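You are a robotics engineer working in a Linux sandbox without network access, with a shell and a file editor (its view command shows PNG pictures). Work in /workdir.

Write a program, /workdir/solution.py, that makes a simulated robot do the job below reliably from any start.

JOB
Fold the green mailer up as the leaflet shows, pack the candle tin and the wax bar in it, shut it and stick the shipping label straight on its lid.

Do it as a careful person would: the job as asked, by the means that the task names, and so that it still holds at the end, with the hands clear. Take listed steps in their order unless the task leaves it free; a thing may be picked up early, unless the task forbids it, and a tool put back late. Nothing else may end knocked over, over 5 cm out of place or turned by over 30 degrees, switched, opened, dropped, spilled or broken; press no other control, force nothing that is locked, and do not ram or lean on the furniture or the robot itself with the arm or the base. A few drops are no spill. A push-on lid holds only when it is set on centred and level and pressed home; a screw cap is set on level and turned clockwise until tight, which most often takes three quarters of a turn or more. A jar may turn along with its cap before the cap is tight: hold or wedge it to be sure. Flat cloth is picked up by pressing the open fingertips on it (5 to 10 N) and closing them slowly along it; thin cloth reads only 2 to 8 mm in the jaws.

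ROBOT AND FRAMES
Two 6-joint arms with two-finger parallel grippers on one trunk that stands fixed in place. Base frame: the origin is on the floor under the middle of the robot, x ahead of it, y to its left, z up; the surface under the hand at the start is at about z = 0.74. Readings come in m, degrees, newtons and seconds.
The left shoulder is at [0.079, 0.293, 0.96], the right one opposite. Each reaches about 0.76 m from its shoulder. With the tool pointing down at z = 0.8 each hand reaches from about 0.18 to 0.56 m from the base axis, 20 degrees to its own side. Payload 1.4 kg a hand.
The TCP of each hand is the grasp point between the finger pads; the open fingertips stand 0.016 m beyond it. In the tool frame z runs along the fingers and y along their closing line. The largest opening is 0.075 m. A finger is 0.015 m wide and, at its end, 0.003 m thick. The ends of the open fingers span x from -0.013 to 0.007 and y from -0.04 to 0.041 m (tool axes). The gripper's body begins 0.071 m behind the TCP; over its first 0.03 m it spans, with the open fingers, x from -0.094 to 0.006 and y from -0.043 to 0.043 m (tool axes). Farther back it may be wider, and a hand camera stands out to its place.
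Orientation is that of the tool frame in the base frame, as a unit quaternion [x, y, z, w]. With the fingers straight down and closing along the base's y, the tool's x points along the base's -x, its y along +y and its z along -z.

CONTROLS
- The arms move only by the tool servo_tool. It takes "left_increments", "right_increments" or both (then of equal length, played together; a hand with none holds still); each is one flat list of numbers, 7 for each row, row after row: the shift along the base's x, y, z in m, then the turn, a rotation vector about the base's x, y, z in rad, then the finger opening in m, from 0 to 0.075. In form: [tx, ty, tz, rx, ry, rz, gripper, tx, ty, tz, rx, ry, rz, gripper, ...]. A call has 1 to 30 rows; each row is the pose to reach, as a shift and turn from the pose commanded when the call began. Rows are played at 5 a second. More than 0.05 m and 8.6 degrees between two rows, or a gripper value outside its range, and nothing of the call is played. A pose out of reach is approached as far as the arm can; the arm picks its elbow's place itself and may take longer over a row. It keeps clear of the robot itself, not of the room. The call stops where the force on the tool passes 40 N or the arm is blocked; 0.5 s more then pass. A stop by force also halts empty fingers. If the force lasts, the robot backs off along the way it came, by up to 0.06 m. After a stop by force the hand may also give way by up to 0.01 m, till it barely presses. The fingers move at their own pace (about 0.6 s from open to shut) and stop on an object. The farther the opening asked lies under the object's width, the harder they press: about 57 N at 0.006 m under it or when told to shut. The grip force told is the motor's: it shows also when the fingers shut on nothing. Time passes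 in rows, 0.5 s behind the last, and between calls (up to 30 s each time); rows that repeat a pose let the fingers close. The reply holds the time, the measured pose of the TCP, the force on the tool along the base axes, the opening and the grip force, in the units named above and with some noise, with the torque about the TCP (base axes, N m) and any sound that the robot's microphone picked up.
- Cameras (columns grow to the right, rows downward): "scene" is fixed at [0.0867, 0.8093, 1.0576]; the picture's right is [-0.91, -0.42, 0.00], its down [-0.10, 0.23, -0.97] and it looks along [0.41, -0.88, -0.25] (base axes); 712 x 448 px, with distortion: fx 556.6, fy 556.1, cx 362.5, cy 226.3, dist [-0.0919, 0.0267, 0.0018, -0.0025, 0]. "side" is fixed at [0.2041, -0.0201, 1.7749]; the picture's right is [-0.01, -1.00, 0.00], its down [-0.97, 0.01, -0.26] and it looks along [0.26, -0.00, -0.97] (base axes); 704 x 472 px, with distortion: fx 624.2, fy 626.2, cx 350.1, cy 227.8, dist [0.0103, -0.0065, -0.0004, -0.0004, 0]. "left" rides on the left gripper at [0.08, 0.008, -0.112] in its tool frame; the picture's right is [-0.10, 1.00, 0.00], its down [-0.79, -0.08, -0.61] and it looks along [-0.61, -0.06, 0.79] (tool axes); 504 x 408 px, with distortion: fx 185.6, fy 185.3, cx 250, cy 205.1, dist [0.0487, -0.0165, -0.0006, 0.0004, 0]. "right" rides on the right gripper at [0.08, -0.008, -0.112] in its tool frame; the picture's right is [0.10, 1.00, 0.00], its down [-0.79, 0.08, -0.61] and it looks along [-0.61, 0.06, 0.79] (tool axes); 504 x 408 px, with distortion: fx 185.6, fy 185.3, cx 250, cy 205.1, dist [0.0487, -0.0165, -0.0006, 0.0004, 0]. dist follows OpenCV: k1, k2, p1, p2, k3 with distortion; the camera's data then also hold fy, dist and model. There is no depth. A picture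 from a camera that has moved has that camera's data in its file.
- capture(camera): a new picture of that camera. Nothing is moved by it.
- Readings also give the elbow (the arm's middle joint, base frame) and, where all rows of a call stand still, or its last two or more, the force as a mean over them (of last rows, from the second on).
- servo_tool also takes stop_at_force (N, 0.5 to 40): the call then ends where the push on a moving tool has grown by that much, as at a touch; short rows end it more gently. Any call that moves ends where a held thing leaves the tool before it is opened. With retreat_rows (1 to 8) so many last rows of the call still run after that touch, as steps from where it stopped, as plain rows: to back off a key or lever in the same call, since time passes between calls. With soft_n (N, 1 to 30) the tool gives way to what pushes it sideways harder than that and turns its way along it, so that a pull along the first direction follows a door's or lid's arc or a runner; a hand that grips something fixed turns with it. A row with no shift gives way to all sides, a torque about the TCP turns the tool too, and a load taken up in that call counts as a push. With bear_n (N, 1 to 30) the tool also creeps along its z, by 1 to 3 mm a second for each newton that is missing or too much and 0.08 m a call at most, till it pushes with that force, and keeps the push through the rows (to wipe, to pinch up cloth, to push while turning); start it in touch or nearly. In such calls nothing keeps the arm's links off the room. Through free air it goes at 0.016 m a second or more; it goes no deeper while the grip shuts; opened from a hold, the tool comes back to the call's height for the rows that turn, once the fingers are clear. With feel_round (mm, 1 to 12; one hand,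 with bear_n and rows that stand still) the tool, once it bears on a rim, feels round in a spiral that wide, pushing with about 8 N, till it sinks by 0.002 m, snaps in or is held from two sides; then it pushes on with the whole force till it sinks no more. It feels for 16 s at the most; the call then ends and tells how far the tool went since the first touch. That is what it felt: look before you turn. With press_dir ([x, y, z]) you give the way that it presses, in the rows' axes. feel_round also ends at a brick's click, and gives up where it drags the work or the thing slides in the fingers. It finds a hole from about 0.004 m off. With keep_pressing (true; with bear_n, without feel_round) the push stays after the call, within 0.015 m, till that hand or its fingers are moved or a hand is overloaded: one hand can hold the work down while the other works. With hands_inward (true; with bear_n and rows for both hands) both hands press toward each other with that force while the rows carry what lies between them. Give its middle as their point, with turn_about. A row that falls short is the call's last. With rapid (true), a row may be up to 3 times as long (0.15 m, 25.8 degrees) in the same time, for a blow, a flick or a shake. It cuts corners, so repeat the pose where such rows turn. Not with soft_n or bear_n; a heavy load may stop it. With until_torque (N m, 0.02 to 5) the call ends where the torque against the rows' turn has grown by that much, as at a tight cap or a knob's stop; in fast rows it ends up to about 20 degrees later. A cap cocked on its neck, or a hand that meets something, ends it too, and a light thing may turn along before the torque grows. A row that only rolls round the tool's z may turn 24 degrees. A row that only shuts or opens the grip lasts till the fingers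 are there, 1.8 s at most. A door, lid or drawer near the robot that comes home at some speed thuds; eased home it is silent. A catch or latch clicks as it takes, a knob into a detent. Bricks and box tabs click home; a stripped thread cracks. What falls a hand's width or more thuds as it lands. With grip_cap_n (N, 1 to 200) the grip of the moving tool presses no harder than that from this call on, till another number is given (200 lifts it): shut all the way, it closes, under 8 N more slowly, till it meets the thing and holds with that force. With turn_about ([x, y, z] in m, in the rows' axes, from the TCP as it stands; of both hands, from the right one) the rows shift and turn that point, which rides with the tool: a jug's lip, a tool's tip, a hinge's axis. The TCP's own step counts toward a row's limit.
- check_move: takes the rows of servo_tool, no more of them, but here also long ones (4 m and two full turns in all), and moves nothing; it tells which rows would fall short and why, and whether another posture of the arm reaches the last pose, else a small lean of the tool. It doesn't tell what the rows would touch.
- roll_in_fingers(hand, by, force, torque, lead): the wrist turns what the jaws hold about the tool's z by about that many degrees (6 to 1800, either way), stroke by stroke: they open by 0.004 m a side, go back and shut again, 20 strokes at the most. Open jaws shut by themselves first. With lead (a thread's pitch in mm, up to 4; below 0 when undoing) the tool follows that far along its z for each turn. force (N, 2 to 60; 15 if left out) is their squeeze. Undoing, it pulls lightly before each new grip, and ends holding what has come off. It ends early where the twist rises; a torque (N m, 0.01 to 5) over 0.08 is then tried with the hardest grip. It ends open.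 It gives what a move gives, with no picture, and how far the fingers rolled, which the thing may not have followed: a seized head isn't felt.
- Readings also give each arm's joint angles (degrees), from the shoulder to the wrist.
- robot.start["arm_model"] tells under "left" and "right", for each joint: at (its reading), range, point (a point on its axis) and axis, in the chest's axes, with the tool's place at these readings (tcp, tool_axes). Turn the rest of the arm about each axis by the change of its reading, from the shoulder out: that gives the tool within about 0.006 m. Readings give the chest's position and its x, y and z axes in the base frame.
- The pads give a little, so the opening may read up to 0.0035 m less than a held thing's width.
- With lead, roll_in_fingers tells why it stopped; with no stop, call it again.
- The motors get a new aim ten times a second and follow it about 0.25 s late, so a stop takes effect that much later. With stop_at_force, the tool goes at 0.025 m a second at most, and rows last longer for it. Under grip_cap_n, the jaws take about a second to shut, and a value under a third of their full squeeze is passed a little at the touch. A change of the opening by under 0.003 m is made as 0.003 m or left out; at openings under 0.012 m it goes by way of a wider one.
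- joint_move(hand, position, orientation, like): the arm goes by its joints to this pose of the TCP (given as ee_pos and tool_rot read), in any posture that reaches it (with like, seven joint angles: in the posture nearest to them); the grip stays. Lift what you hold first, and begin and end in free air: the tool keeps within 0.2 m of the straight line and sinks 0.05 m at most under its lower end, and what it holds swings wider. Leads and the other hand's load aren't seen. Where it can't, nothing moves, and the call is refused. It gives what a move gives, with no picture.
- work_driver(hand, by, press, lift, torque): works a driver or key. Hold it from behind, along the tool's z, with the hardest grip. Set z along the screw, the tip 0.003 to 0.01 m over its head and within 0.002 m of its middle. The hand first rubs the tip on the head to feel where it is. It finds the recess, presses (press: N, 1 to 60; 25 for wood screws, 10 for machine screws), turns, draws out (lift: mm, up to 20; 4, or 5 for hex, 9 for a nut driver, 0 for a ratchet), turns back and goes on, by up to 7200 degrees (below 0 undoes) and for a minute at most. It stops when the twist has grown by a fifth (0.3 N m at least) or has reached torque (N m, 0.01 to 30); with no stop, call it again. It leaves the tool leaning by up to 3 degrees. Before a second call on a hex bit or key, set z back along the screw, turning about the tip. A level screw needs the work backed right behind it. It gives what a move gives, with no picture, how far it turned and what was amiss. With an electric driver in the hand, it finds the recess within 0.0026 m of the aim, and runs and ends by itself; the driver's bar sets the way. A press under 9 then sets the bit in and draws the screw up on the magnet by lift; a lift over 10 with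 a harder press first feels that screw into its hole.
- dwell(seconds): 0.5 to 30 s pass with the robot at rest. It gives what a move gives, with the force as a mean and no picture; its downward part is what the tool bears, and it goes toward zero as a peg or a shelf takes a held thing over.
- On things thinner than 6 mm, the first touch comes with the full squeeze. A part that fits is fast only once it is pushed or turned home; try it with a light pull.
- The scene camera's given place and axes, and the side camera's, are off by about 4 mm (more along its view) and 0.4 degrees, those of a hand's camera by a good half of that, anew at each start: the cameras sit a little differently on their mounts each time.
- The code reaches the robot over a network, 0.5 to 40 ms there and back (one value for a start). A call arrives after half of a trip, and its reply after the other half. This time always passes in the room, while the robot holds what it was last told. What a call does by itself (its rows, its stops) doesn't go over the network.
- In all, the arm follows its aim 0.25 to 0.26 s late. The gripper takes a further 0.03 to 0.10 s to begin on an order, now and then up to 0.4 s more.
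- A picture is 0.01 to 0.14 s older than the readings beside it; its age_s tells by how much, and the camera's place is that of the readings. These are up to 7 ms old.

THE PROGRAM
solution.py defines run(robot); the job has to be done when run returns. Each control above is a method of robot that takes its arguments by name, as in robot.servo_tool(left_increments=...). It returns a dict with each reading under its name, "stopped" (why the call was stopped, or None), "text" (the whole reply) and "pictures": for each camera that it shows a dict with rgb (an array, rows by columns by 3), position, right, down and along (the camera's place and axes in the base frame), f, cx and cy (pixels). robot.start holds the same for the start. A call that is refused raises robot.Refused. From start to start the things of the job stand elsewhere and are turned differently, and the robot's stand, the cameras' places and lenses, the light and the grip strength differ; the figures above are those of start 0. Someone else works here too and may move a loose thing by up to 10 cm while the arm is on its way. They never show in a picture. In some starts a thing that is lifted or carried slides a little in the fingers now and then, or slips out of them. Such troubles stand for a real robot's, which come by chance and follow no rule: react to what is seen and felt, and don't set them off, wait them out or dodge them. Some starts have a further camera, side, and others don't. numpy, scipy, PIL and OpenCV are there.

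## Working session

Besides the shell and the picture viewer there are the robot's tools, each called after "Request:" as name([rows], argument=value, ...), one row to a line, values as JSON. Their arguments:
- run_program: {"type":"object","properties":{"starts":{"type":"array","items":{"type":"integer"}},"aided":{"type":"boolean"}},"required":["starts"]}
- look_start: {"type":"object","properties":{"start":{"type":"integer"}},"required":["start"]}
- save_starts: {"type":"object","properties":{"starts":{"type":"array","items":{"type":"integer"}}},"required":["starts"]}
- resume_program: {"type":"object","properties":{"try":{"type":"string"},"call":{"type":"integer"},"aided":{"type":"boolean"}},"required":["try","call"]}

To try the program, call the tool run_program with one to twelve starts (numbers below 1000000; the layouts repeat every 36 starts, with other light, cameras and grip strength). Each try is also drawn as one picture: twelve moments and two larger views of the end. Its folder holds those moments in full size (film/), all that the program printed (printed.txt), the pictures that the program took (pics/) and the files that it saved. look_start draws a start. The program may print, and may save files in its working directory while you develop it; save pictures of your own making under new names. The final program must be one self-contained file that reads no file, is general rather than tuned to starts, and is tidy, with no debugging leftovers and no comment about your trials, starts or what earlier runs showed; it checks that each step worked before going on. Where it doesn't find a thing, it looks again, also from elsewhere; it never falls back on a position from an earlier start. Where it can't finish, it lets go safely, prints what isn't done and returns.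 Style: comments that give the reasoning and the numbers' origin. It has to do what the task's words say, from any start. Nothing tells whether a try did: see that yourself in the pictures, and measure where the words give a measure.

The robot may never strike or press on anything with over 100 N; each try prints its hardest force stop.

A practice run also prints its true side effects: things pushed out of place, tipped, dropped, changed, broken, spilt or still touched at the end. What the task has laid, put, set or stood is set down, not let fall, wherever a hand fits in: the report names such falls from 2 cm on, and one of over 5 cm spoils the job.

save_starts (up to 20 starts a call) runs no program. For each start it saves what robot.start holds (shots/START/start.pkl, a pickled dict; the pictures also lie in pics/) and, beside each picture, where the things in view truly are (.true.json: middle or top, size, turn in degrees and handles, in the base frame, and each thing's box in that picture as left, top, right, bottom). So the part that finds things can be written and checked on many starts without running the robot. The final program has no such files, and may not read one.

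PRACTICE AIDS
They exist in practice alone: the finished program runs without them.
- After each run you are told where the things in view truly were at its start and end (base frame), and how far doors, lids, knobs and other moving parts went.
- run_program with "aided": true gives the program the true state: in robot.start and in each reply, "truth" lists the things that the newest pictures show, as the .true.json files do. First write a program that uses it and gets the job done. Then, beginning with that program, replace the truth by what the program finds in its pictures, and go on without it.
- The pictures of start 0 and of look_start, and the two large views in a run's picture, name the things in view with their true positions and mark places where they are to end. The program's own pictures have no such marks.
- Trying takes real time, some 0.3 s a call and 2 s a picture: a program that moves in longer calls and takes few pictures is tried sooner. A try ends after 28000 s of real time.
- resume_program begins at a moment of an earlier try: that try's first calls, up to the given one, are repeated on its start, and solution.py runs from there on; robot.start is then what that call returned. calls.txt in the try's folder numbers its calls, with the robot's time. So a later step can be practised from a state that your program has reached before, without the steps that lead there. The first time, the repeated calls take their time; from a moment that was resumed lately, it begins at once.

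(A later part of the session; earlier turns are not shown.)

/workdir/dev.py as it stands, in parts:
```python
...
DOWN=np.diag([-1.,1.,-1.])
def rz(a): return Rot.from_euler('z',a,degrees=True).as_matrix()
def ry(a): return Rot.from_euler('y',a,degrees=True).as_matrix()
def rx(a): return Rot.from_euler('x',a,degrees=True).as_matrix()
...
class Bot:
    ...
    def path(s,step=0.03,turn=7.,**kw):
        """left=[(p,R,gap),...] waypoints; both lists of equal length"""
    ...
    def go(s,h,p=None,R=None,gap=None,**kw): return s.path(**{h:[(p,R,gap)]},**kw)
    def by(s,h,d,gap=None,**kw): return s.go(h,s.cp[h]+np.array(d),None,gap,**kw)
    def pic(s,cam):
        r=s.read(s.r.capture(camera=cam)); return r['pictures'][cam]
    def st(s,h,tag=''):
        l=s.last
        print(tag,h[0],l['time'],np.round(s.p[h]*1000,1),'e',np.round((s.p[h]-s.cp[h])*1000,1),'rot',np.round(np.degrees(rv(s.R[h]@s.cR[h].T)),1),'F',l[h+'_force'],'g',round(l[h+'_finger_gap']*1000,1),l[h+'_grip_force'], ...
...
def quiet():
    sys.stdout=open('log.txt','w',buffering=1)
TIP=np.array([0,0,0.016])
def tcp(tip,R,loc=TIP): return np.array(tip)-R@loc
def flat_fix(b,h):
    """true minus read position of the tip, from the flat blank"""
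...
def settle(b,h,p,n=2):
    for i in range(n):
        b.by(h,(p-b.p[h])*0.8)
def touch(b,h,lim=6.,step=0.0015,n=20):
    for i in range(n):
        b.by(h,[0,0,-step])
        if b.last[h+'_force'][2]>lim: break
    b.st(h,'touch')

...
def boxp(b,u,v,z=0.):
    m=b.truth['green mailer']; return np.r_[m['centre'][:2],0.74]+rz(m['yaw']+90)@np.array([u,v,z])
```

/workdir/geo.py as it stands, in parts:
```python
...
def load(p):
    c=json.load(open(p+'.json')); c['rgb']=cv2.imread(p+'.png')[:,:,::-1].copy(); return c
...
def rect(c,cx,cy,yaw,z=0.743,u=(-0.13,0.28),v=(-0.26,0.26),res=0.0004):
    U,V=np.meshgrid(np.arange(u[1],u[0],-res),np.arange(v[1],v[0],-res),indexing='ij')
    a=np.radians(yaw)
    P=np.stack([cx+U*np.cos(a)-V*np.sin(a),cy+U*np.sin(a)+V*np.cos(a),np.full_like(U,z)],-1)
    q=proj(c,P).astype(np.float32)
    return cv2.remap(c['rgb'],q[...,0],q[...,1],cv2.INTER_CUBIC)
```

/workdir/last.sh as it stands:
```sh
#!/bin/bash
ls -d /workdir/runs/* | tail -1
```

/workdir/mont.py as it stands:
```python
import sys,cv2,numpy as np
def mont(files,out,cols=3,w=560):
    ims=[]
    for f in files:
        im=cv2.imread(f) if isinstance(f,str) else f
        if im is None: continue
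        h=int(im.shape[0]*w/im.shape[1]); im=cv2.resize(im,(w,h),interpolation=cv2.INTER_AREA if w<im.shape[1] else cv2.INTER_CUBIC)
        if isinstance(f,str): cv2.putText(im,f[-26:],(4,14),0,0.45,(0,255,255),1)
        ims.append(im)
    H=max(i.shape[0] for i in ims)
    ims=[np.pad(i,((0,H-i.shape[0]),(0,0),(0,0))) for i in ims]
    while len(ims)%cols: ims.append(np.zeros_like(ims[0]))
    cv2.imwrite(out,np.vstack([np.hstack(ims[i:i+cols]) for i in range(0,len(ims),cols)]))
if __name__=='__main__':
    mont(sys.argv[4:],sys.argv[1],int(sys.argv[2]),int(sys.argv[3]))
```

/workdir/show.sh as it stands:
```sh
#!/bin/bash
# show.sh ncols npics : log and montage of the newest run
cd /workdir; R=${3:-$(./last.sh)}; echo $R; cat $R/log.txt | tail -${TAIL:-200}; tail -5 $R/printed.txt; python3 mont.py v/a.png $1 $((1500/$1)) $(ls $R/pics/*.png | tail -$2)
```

View /workdir/start0/pics/000_side.png

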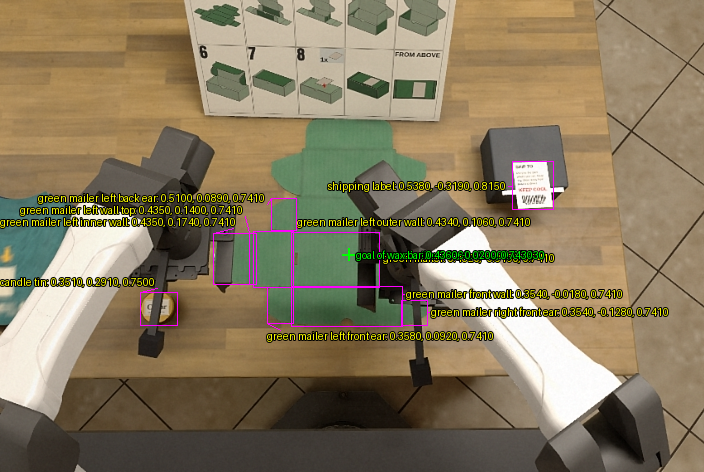

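View /workdir/start0/pics/000_scene.png

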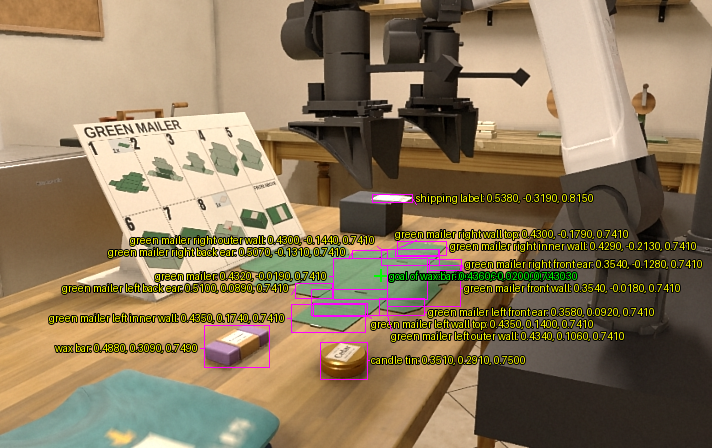

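```bash
cd /workdir; cat summ.py; python3 - <<'E'
import json,glob
for f in sorted(glob.glob('shots/0/pics/*side*true.json')):
    d=json.load(open(f))
    for t in (d if isinstance(d,list) else d.get('things',d)):
        print({k:v for k,v in t.items() if k!='box'})
E
cat geo.py; cat pnp0.py; ls v
```

```text
import json,glob,pickle,sys
import numpy as np
def truth(s):
    d={}
    for f in sorted(glob.glob(f'shots/{s}/pics/*.true.json')):
        for t in json.load(open(f))['things']:
            d.setdefault(t['name'],t)
    return d
if __name__=='__main__':
  for s in map(int,sys.argv[1:]):
    d=truth(s)
    st=pickle.load(open(f'shots/{s}/start.pkl','rb'))
    print(s, list(st['pictures'].keys()), st['left_ee_pos'], st['right_ee_pos'], np.round(st['pictures']['scene']['position'],2))
    for k in ['green mailer','candle tin','wax bar','shipping label']:
        t=d.get(k)
        if t: print('   ',k,t['centre'],t['size'],t['yaw'])
{'name': 'green mailer', 'centre': [0.432, -0.019, 0.741], 'size': [0.186, 0.093, 0.003], 'yaw': -91.0, 'tilt': 0, 'foot_top_z': [0.74, 0.743]}
{'name': 'candle tin', 'centre': [0.351, 0.291, 0.75], 'size': [0.054, 0.054, 0.02], 'yaw': -88.0, 'tilt': 0, 'foot_top_z': [0.74, 0.76]}
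{'name': 'green mailer inside', 'top': [0.436, -0.02, 0.743], 'size': [0.142, 0.066], 'yaw': -91.0}
{'name': 'wax bar', 'centre': [0.488, 0.309, 0.749], 'size': [0.076, 0.04, 0.018], 'yaw': -94.0, 'tilt': 0, 'foot_top_z': [0.74, 0.758]}
{'name': 'shipping label', 'centre': [0.538, -0.319, 0.815], 'size': [0.056, 0.078, 0.0], 'yaw': -87.0, 'tilt': 0, 'foot_top_z': [0.815, 0.816]}
{'name': 'green mailer right front ear', 'centre': [0.354, -0.128, 0.741], 'handles': [[0.357, -0.143, 0.741]], 'moves': 'turns', 'axis': [-1.0, 0.02, 0.0], 'pivot': [0.352, -0.108, 0.741], 'now': -0.0, 'shut_open': [90.0, 0.0]}
{'name': 'green mailer front wall', 'centre': [0.354, -0.018, 0.741], 'moves': 'turns', 'axis': [0.02, 1.0, 0.0], 'pivot': [0.386, -0.019, 0.741], 'now': 0.0, 'shut_open': [90.0, 0.0]}
{'name': 'green mailer left inner wall', 'centre': [0.435, 0.174, 0.741], 'handles': [[0.436, 0.198, 0.741]], 'moves': 'turns', 'axis': [1.0, -0.02, 0.0], 'pivot': [0.435, 0.144, 0.741], 'now': -0.0, 'shut_open': [90.0, 0.0]}
{'name': 'green mailer left front ear', 'centre': [0.358, 0.092, 0.741], 'handles': [[0.361, 0.106, 0.741]], 'moves': 'turns', 'axis': [1.0, -0.02, 0.0], 'pivot': [0.355, 0.072, 0.741], 'now': -0.0, 'shut_open': [90.0, 0.0]}
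{'name': 'green mailer left wall top', 'centre': [0.435, 0.14, 0.741], 'moves': 'turns', 'axis': [1.0, -0.02, 0.0], 'pivot': [0.435, 0.137, 0.741], 'now': -0.0, 'shut_open': [90.0, 0.0]}
{'name': 'green mailer left outer wall', 'centre': [0.434, 0.106, 0.741], 'moves': 'turns', 'axis': [1.0, -0.02, 0.0], 'pivot': [0.434, 0.074, 0.741], 'now': -0.0, 'shut_open': [90.0, 0.0]}
{'name': 'green mailer right outer wall', 'centre': [0.43, -0.144, 0.741], 'moves': 'turns', 'axis': [-1.0, 0.02, 0.0], 'pivot': [0.431, -0.113, 0.741], 'now': -0.0, 'shut_open': [90.0, 0.0]}
{'name': 'green mailer right wall top', 'centre': [0.43, -0.179, 0.741], 'moves': 'turns', 'axis': [-1.0, 0.02, 0.0], 'pivot': [0.43, -0.176, 0.741], 'now': -0.0, 'shut_open': [90.0, 0.0]}
{'name': 'green mailer right inner wall', 'centre': [0.429, -0.213, 0.741], 'handles': [[0.429, -0.237, 0.741]], 'moves': 'turns', 'axis': [-1.0, 0.02, 0.0], 'pivot': [0.429, -0.183, 0.741], 'now': -0.0, 'shut_open': [90.0, 0.0]}
{'name': 'green mailer left back ear', 'centre': [0.51, 0.089, 0.741], 'handles': [[0.507, 0.104, 0.741]], 'moves': 'turns', 'axis': [1.0, -0.02, 0.0], 'pivot': [0.512, 0.069, 0.741], 'now': 0.0, 'shut_open': [90.0, 0.0]}
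{'name': 'green mailer right back ear', 'centre': [0.507, -0.131, 0.741], 'handles': [[0.503, -0.145, 0.741]], 'moves': 'turns', 'axis': [-1.0, 0.02, 0.0], 'pivot': [0.509, -0.111, 0.741], 'now': 0.0, 'shut_open': [90.0, 0.0]}
import json,cv2,numpy as np
from scipy.spatial.transform import Rotation as Rot
def load(p):
    c=json.load(open(p+'.json')); c['rgb']=cv2.imread(p+'.png')[:,:,::-1].copy(); return c
def camR(c):
    R=np.array([c['right'],c['down'],c['along']],float).T
    U,_,V=np.linalg.svd(R); return U@V
def proj(c,P,R=None,t=None):
    R=camR(c) if R is None else R; t=np.array(c['position']) if t is None else t
    X=(np.asarray(P,float)-t)@R
    x=X[...,0]/X[...,2]; y=X[...,1]/X[...,2]
    k1,k2,p1,p2,k3=c['dist']; r2=x*x+y*y; k=1+r2*(k1+r2*(k2+r2*k3))
    return np.stack([c['f']*(x*k+2*p1*x*y+p2*(r2+2*x*x))+c['cx'], c['fy']*(y*k+p1*(r2+2*y*y)+2*p2*x*y)+c['cy']],-1)
def rect(c,cx,cy,yaw,z=0.743,u=(-0.13,0.28),v=(-0.26,0.26),res=0.0004):
    U,V=np.meshgrid(np.arange(u[1],u[0],-res),np.arange(v[1],v[0],-res),indexing='ij')
    a=np.radians(yaw)
    P=np.stack([cx+U*np.cos(a)-V*np.sin(a),cy+U*np.sin(a)+V*np.cos(a),np.full_like(U,z)],-1)
    q=proj(c,P).astype(np.float32)
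    return cv2.remap(c['rgb'],q[...,0],q[...,1],cv2.INTER_CUBIC)
import numpy as np, cv2, pickle, sys
from geo import *
from scipy.optimize import least_squares
from scipy.ndimage import map_coordinates

HALF=np.array([(255,0),(255,57),(253.5,64.7),(249,71),(242.7,75.5),(235,77),(199,77),(199,82.5),(191,82.5),(173,136),(148,136),(136,127),(125,115),(116,100),(111,85),(109,83),(109,90),(106,93),(106,108),(91,132),(52,132),(50,128),(50,93),(48,93),(48,156.5),(44,156.5),(41.5,224),(-41.5,224),(-44,156.5),(-48,156.5),(-48,93),(-50,93),(-50,128),(-52,132),(-91,132),(-106,108),(-106,93),(-109.5,90),(-109.5,11),(-101,7),(-98.5,0)])/1000
OUT=np.vstack([HALF,HALF[::-1][1:-1]*[1,-1]])
def samples(step=0.004):
    P=[];N=[]
    for a,b in zip(OUT,np.roll(OUT,-1,0)):
        L=np.linalg.norm(b-a)
        if L<0.007: continue
        if abs(abs(a[0])-0.049)<0.0015 and abs(abs(b[0])-0.049)<0.0015:
            if abs(a[0])>0.049: continue
            lo=0.137 if max(abs(a[1]),abs(b[1]))>0.15 else 0
            a=np.array([a[0],np.sign(a[1])*max(abs(a[1]),lo)]); b=np.array([b[0],np.sign(b[1])*max(abs(b[1]),lo)]); L=np.linalg.norm(b-a)
        t=(b-a)/L; n=np.array([t[1],-t[0]])
        k=max(1,int((L-0.003)/step))
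        for s in (np.arange(k)+0.5)/k:
            P.append(a+t*(0.0015+s*(L-0.003))); N.append(n)
    return np.array(P),np.array(N)
SP,SN=samples()
def feat(rgb):
    f=cv2.GaussianBlur(rgb.astype(np.float32),(0,0),0.6)
    return (f[...,1]-f[...,0])/(f.sum(-1)+30)*3
def fit(c,box,show=None):
    F=feat(c['rgb']); V=c['rgb'].astype(float).mean(-1)
    a=np.radians(box[2]); Rb=np.array([[np.cos(a),-np.sin(a)],[np.sin(a),np.cos(a)]])
    P=np.c_[SP@Rb.T+box[:2],np.full(len(SP),0.7425)]; N=np.c_[SN@Rb.T,np.zeros(len(SP))]
    R0=camR(c); t0=np.array(c['position'])
    # side faces that are seen end at the table
    facing=((t0-P)*N).sum(1)>0
    P[facing,2]=0.7408
    x=np.zeros(6)
    def pose(x): return Rot.from_rotvec(x[3:]).as_matrix()@R0,t0+x[:3]
    for rng in (22,16,10,6,3,2,2):
        R,t=pose(x); q=proj(c,P,R,t); n=proj(c,P+N*0.001,R,t)-q
        T=np.cross([0,0,1],N); tg=proj(c,P+T*0.001,R,t)-q; tg/=np.linalg.norm(tg,axis=1)[:,None]
        nn=np.c_[tg[:,1],-tg[:,0]]; nn*=np.sign((nn*n).sum(1))[:,None]
        s=np.arange(-rng-3,rng+3.01,0.5)
        xy=q[:,None]+s[None,:,None]*nn[:,None]
        pr=map_coordinates(F,[xy[...,1],xy[...,0]],order=1,cval=np.nan)
        g=pr[:,:-6]-pr[:,6:]; sc=s[3:-3]
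        g=np.where((pr[:,:-6]>0.15)&(pr[:,6:]<-0.08),g,0); g=np.nan_to_num(g)
        i=g.argmax(1); ok=(g.max(1)>0.3)&(((P-t)@R)[:,2]>0.03)&(np.hypot(*((P-t)@R)[:,:2].T)/((P-t)@R)[:,2]<1.7)
        off=np.zeros(len(P))
        for k in np.where(ok)[0]:
            w=pr[k,i[k]:i[k]+7]; hi,lo=w[0],w[-1]
            off[k]=sc[i[k]]-1.5+0.5*(np.clip((w-lo)/(hi-lo),0,1).sum()-0.5)
        m=q+off[:,None]*nn
        def res(x):
            R,t=pose(x); return np.r_[((proj(c,P[ok],R,t)-m[ok])*nn[ok]).sum(1),x[:3]/0.01,x[3:]/0.1]
        r=least_squares(res,x,loss='cauchy',f_scale=max(0.5,rng/4),x_scale=0.01); x=r.x
    e=res(x)[:-6]
    R,t=pose(x)
    if show is not None:
        im=cv2.resize(c['rgb'][:,:,::-1],None,fx=2,fy=2,interpolation=cv2.INTER_CUBIC)
        for p,o in zip(proj(c,P,R,t),ok):
            if np.abs(p).max()<2000: cv2.circle(im,(int(p[0]*2+1),int(p[1]*2+1)),1,(0,0,255) if o else (255,0,0),-1)
        show.append(im)
    J=r.jac; C=np.linalg.inv(J.T@J)*0.25
    return R,t,ok.sum(),np.median(np.abs(e))*1.48,C,(np.where(ok)[0],e)
if __name__=='__main__':
    from mont import mont
    for run in sys.argv[1:]:
        am,tr,log=pickle.load(open(f'runs/{run}/log.pkl','rb'))
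        m=tr['green mailer']; box=np.array([*m['centre'][:2],m['yaw']+90])
        L,Rr=np.array(tr['green mailer left inner wall']['handles'][0]),np.array(tr['green mailer right inner wall']['handles'][0])
        box[2]=np.degrees(np.arctan2(*(L-Rr)[[1,0]]))-90
        show=[];out=[]
        for h,c,l in log:
            R,t,n,e,C,_=fit(c,box,show)
            dR=R@camR(c).T
            if h in('left','right'):
                p=np.array(l[h+'_ee_pos']); pt=t+dR@(p-c['position'])
                print(h[0],n,'%.2f'%e,'tcp',(pt-p)*1000,'rot',np.degrees(Rot.from_matrix(dR).as_rotvec()),'sd',np.sqrt(np.diag(C))[:3]*1000,np.array(l[h+'_joint angles'])[[0,1,3,4,5,6]].round())
                out.append((h,c,l,R,t,C,n,e))
            else: print(h,n,e,(t-c['position'])*1000,np.degrees(Rot.from_matrix(dR).as_rotvec()))
        pickle.dump((am,out),open(f'runs/{run}/fit.pkl','wb'))
        mont(show[2:8],'v/a.png',3,600)
a.png
b.png
m1.png
m2.png
```

```bash
cd /workdir; ls runs; python3 - <<'E'
import cv2,glob
from geo import *
# leaflet from the right hand camera if there is one, else scene
for f in ['shots/0/pics','shots/3/pics','shots/5/pics']:
    print(glob.glob(f+'/*.png'))
im=cv2.imread(glob.glob('shots/0/pics/*side.png')[0])
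cv2.imwrite('v/b.png',cv2.resize(im[0:125,180:460],None,fx=5,fy=5,interpolation=cv2.INTER_CUBIC))
E
```

```text
003_start0
004_start0
005_start0
005_start2
006_start0
007_start0
008_start0
009_start0
010_start0
011_start0
012_start0
['shots/0/pics/000_scene.png', 'shots/0/pics/000_left.png', 'shots/0/pics/000_right.png', 'shots/0/pics/000_side.png']
['shots/3/pics/000_scene.png', 'shots/3/pics/000_left.png', 'shots/3/pics/000_right.png', 'shots/3/pics/000_side.png']
['shots/5/pics/000_scene.png', 'shots/5/pics/000_left.png', 'shots/5/pics/000_right.png', 'shots/5/pics/000_side.png']
```

View /workdir/v/b.png

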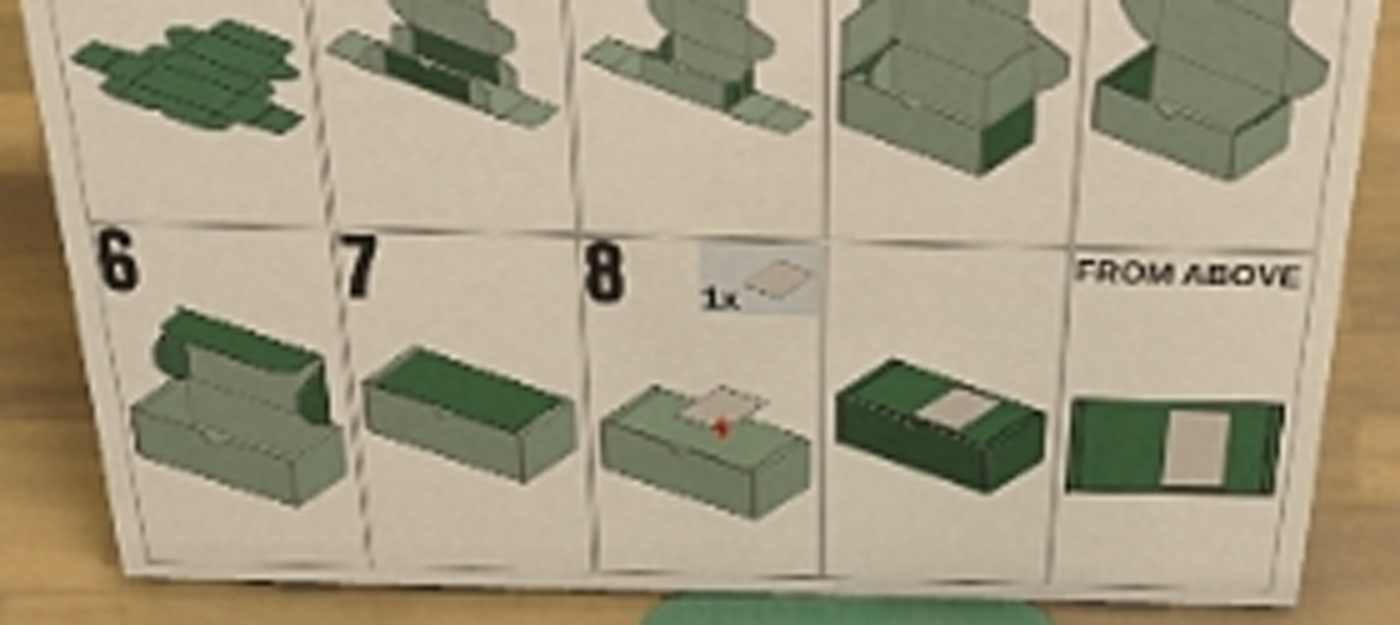

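```bash
cd /workdir; cat > solution.py <<'E'
import sys; sys.path.insert(0,'/workdir')
from dev import *
def run(robot):
    quiet()
    b=Bot(robot); h='right'
    RL=rx(-10)@rz(-30)@DOWN
    b.path(left=[(tcp(boxp(b,0.035,0.05,0.05),RL),RL,0.003)],right=[(boxp(b,-0.13,-0.13,0.12),rz(60)@DOWN,0.07)])
    b.go('left',tcp(boxp(b,0.035,0.05,0.004),RL))
    touch(b,'left',18)
    lean,G,pre,roll=12,0.05,0.010,-6
    RR=rx(roll)@ry(-lean)@rz(90)@DOWN
    loc=np.array([0,G/2,0.016]); 
    if (RR@loc)[0]>(RR@TIP)[0]: loc[1]*=-1
    b.go(h,tcp(boxp(b,-0.122,-0.04,0.015),RR,loc),RR,G)
    d=flat_fix(b,h)
    P0=tcp(boxp(b,-0.114,-0.035,0.005),RR,loc)-d
    b.go(h,P0); settle(b,h,P0)
    touch(b,h,5.5,0.001)
    b.by(h,[0,0,0.002])
    for i in range(10):
        b.by(h,[0.003,0,0.0002])
        if (b.p[h]-b.cp[h])[0]<-pre: break
    b.st(h,'pre')
    c=b.cp[h].copy(); L=0.0635
    def arc(t): t=np.radians(t); return c+[L*(1-np.cos(t)),0,L*np.sin(t)]
    for a0,a1 in ((0,8),(8,16),(16,28),(28,40)):
        b.path(right=[(arc(t),) for t in np.arange(a0+2,a1+1,2)]); b.st(h,'lift%d'%a1)
    b.pic('scene')
    for i in range(3):
        b.by(h,[0.006,0,0]); b.st(h,'push')
    b.by(h,[-0.05,0,0.0]); b.st(h,'back')
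    b.pic(h);b.pic('scene');b.st(h,'back')
E
```

```text
(no output)
```

Request:
run_program(starts=[0], aided=true)

```text
start 0: the program ran to its end; ended at 32 s after 39 calls; force stops 0; side effects: sp mailer is still touched; picture: runs/013_start0/film.png
truly, at the start (base frame, m): green mailer middle [0.432, -0.019, 0.741], turned -91.0 degrees; candle tin middle [0.351, 0.291, 0.75], turned -88.0 degrees; green mailer inside top [0.436, -0.02, 0.743], turned -91.0 degrees; wax bar middle [0.488, 0.309, 0.749], turned -94.0 degrees; shipping label middle [0.538, -0.319, 0.815], turned -87.0 degrees; green mailer right front ear middle [0.354, -0.128, 0.741], turned to -0.0 degrees (shut 90.0, open 0.0); green mailer front wall middle [0.354, -0.018, 0.741], turned to 0.0 degrees (shut 90.0, open 0.0); green mailer left inner wall middle [0.435, 0.174, 0.741], turned to -0.0 degrees (shut 90.0, open 0.0); green mailer left front ear middle [0.358, 0.092, 0.741], turned to -0.0 degrees (shut 90.0, open 0.0); green mailer left wall top middle [0.435, 0.14, 0.741], turned to -0.0 degrees (shut 90.0, open 0.0); green mailer left outer wall middle [0.434, 0.106, 0.741], turned to -0.0 degrees (shut 90.0, open 0.0); green mailer right outer wall middle [0.43, -0.144, 0.741], turned to -0.0 degrees (shut 90.0, open 0.0); green mailer right wall top middle [0.43, -0.179, 0.741], turned to -0.0 degrees (shut 90.0, open 0.0); green mailer right inner wall middle [0.429, -0.213, 0.741], turned to -0.0 degrees (shut 90.0, open 0.0); green mailer left back ear middle [0.51, 0.089, 0.741], turned to 0.0 degrees (shut 90.0, open 0.0); green mailer right back ear middle [0.507, -0.131, 0.741], turned to 0.0 degrees (shut 90.0, open 0.0)
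truly, at the end (base frame, m): green mailer middle [0.433, -0.02, 0.741], turned -90.0 degrees; candle tin middle [0.351, 0.291, 0.75], turned -88.0 degrees; green mailer inside top [0.437, -0.02, 0.743], turned -90.0 degrees; wax bar middle [0.488, 0.309, 0.749], turned -94.0 degrees; shipping label middle [0.538, -0.319, 0.815], turned -87.0 degrees; green mailer left back ear middle [0.51, 0.09, 0.742], turned to 0.0 degrees (shut 90.0, open 0.0); green mailer left outer wall middle [0.434, 0.105, 0.741], turned to 0.0 degrees (shut 90.0, open 0.0); green mailer front wall middle [0.355, -0.02, 0.742], turned to 1.1 degrees (shut 90.0, open 0.0); green mailer back wall middle [0.511, -0.021, 0.741], turned to 0.0 degrees (shut 90.0, open 0.0); green mailer right front ear middle [0.356, -0.13, 0.742], turned to 0.0 degrees (shut 90.0, open 0.0); green mailer left wall top middle [0.434, 0.14, 0.742], turned to -0.0 degrees (shut 90.0, open 0.0); green mailer left front ear middle [0.357, 0.091, 0.742], turned to 0.0 degrees (shut 90.0, open 0.0); green mailer left lid wing middle [0.587, 0.084, 0.742], turned to 0.0 degrees (shut 90.0, open 0.0); green mailer lid middle [0.587, -0.021, 0.742], turned to -0.0 degrees (shut 90.0, open 0.0); green mailer left inner wall middle [0.434, 0.174, 0.742], turned to -0.0 degrees (shut 90.0, open 0.0); green mailer right outer wall middle [0.432, -0.145, 0.742], turned to 0.0 degrees (shut 90.0, open 0.0)
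truly, parts that move: green mailer right front ear turns from 90 (shut) to 0 (open) degrees: -0 at the start, -0 to -0 on the way, 0 at the end; green mailer front wall turns from 90 (shut) to 0 (open) degrees: 0 at the start, 0 to 1.4 on the way, 1.1 at the end; green mailer left inner wall turns from 90 (shut) to 0 (open) degrees: -0 at the start, -0 to -0 on the way, -0 at the end; green mailer left front ear turns from 90 (shut) to 0 (open) degrees: -0 at the start, -0 to -0 on the way, 0 at the end; green mailer left wall top turns from 90 (shut) to 0 (open) degrees: -0 at the start, -0 to -0 on the way, -0 at the end; green mailer left outer wall turns from 90 (shut) to 0 (open) degrees: -0 at the start, -0 to -0 on the way, 0 at the end; green mailer right outer wall turns from 90 (shut) to 0 (open) degrees: -0 at the start, -0 to -0 on the way, 0 at the end; green mailer right wall top turns from 90 (shut) to 0 (open) degrees: -0 at the start, -0 to -0 on the way, -0 at the end
```

```bash
cd /workdir; ./show.sh 3 3
```

```text
/workdir/runs/013_start0
touch l 11.2 [466.   34.7 757.7] e [-1.9  1.5 14.4] rot [0.3 0.6 0.6] F [-1.9, 3.5, 18.4] g 2.0 0.0  |432 -20 741 y-91 t0
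fix right 103 0.13 [-2.8251 -8.4446  1.7119] [-0.5795 -0.6084 -2.524 ]
touch r 18.2 [340.7 -41.8 763.7] e [-2.1  0.3  3.2] rot [ 0.4  0.4 -0.4] F [-2.9, -2.6, 6.7] g 49.8 0.1  |432 -20 741 y-91 t0
pre r 22.6 [346.6 -42.9 763.2] e [-11.2  -0.8  -0.3] rot [ 0.1  2.3 -1. ] F [-7.2, -2.3, 3.8] g 50.1 1.4  |432 -20 741 y-91 t0
lift8 r 23.9 [347.9 -44.7 767.8] e [-10.5  -2.6  -4.5] rot [-0.1  2.7 -0.9] F [-1.3, 2.7, -1.5] g 50.1 1.9  F=1.4 |433 -20 741 y-90 t0
lift16 r 25.2 [357.8 -41.6 777.6] e [-2.5  0.5 -3.4] rot [ 0.4  0.5 -0.5] F [-0.4, 0.1, -2.8] g 49.8 0.0  F=1.1 |433 -20 741 y-90 t0
lift28 r 26.9 [362.9 -41.2 789.4] e [-2.3  0.9 -3.9] rot [ 0.4  0.4 -0.4] F [0.5, 0.2, -2.3] g 49.8 0.1  F=1.1 |433 -20 741 y-90 t0
lift40 r 28.6 [370.8 -41.5 800.8] e [-1.9  0.6 -3.5] rot [ 0.4  0.4 -0.4] F [-0.1, -0.1, -2.7] g 49.8 0.1  F=1.1 |433 -20 741 y-90 t0
EXTRA {'right hand out of reach, approached as far as the arm can': 'row 1 (row 1: the arm would meet the other arm; short by 0.005 m and 0.0 degrees)'}
push r 29.4 [371.2 -41.8 801. ] e [-7.5  0.3 -3.3] rot [ 0.4  0.4 -0.4] F [-0.4, 0.0, -1.2] g 49.8 0.1  F=1.1 |433 -20 741 y-90 t0
EXTRA {'right hand out of reach, approached as far as the arm can': 'row 1 (row 1: the arm would meet the other arm; short by 0.006 m and 0.0 degrees)'}
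push r 30.1 [371.3 -41.7 801.1] e [-13.4   0.4  -3.2] rot [ 0.4  0.4 -0.4] F [-1.0, -0.5, -2.2] g 49.8 0.0  F=1.1 |433 -20 741 y-90 t0
EXTRA {'right hand out of reach, approached as far as the arm can': 'row 1 (row 1: the arm would meet the other arm; short by 0.006 m and 0.0 degrees)'}
push r 30.8 [371.3 -41.7 801.2] e [-19.4   0.4  -3.1] rot [ 0.4  0.4 -0.4] F [0.3, 0.3, -1.8] g 49.8 0.1  F=1.1 |433 -20 741 y-90 t0
back r 31.8 [322.4 -44.6 804.1] e [-18.3  -2.5  -0.2] rot [-0.5  1.2  0.7] F [1.7, 2.7, -1.5] g 49.8 0.1  F=1.1 |433 -20 741 y-90 t0
back r 31.8 [322.4 -44.6 804.1] e [-18.3  -2.5  -0.2] rot [-0.5  1.2  0.7] F [1.7, 2.7, -1.5] g 49.8 0.1  F=1.1 |433 -20 741 y-90 t0
```

```bash
cd /workdir; cat mont.py; cat > lay.py <<'E'
import sys,glob,cv2,numpy as np
from geo import *
from mont import mont
ims=[]
for s in range(int(sys.argv[1]),int(sys.argv[2])):
    c=load(f'shots/{s}/pics/000_side')
    im=rect(c,0,0,0,0.74,(0.05,0.9),(-0.65,0.65),0.0026)[:,:,::-1].copy()
    for x in (0.2,0.3,0.4,0.5,0.6,0.7):
        r=int((0.9-x)/0.0026); cv2.line(im,(0,r),(14,r),(0,0,255),1); cv2.line(im,(243,r),(257,r),(0,0,255),1)
    cv2.putText(im,str(s),(20,25),0,0.8,(255,0,0),2)
    ims.append(im)
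mont(ims,'v/a.png',4,500)
E
python3 lay.py 0 20; cp v/a.png v/m1.png; python3 lay.py 20 36; cp v/a.png v/m2.png
```

```text
import sys,cv2,numpy as np
def mont(files,out,cols=3,w=560):
    ims=[]
    for f in files:
        im=cv2.imread(f) if isinstance(f,str) else f
        if im is None: continue
        h=int(im.shape[0]*w/im.shape[1]); im=cv2.resize(im,(w,h),interpolation=cv2.INTER_AREA if w<im.shape[1] else cv2.INTER_CUBIC)
        if isinstance(f,str): cv2.putText(im,f[-26:],(4,14),0,0.45,(0,255,255),1)
        ims.append(im)
    H=max(i.shape[0] for i in ims)
    ims=[np.pad(i,((0,H-i.shape[0]),(0,0),(0,0))) for i in ims]
    while len(ims)%cols: ims.append(np.zeros_like(ims[0]))
    cv2.imwrite(out,np.vstack([np.hstack(ims[i:i+cols]) for i in range(0,len(ims),cols)]))
if __name__=='__main__':
    mont(sys.argv[4:],sys.argv[1],int(sys.argv[2]),int(sys.argv[3]))
```

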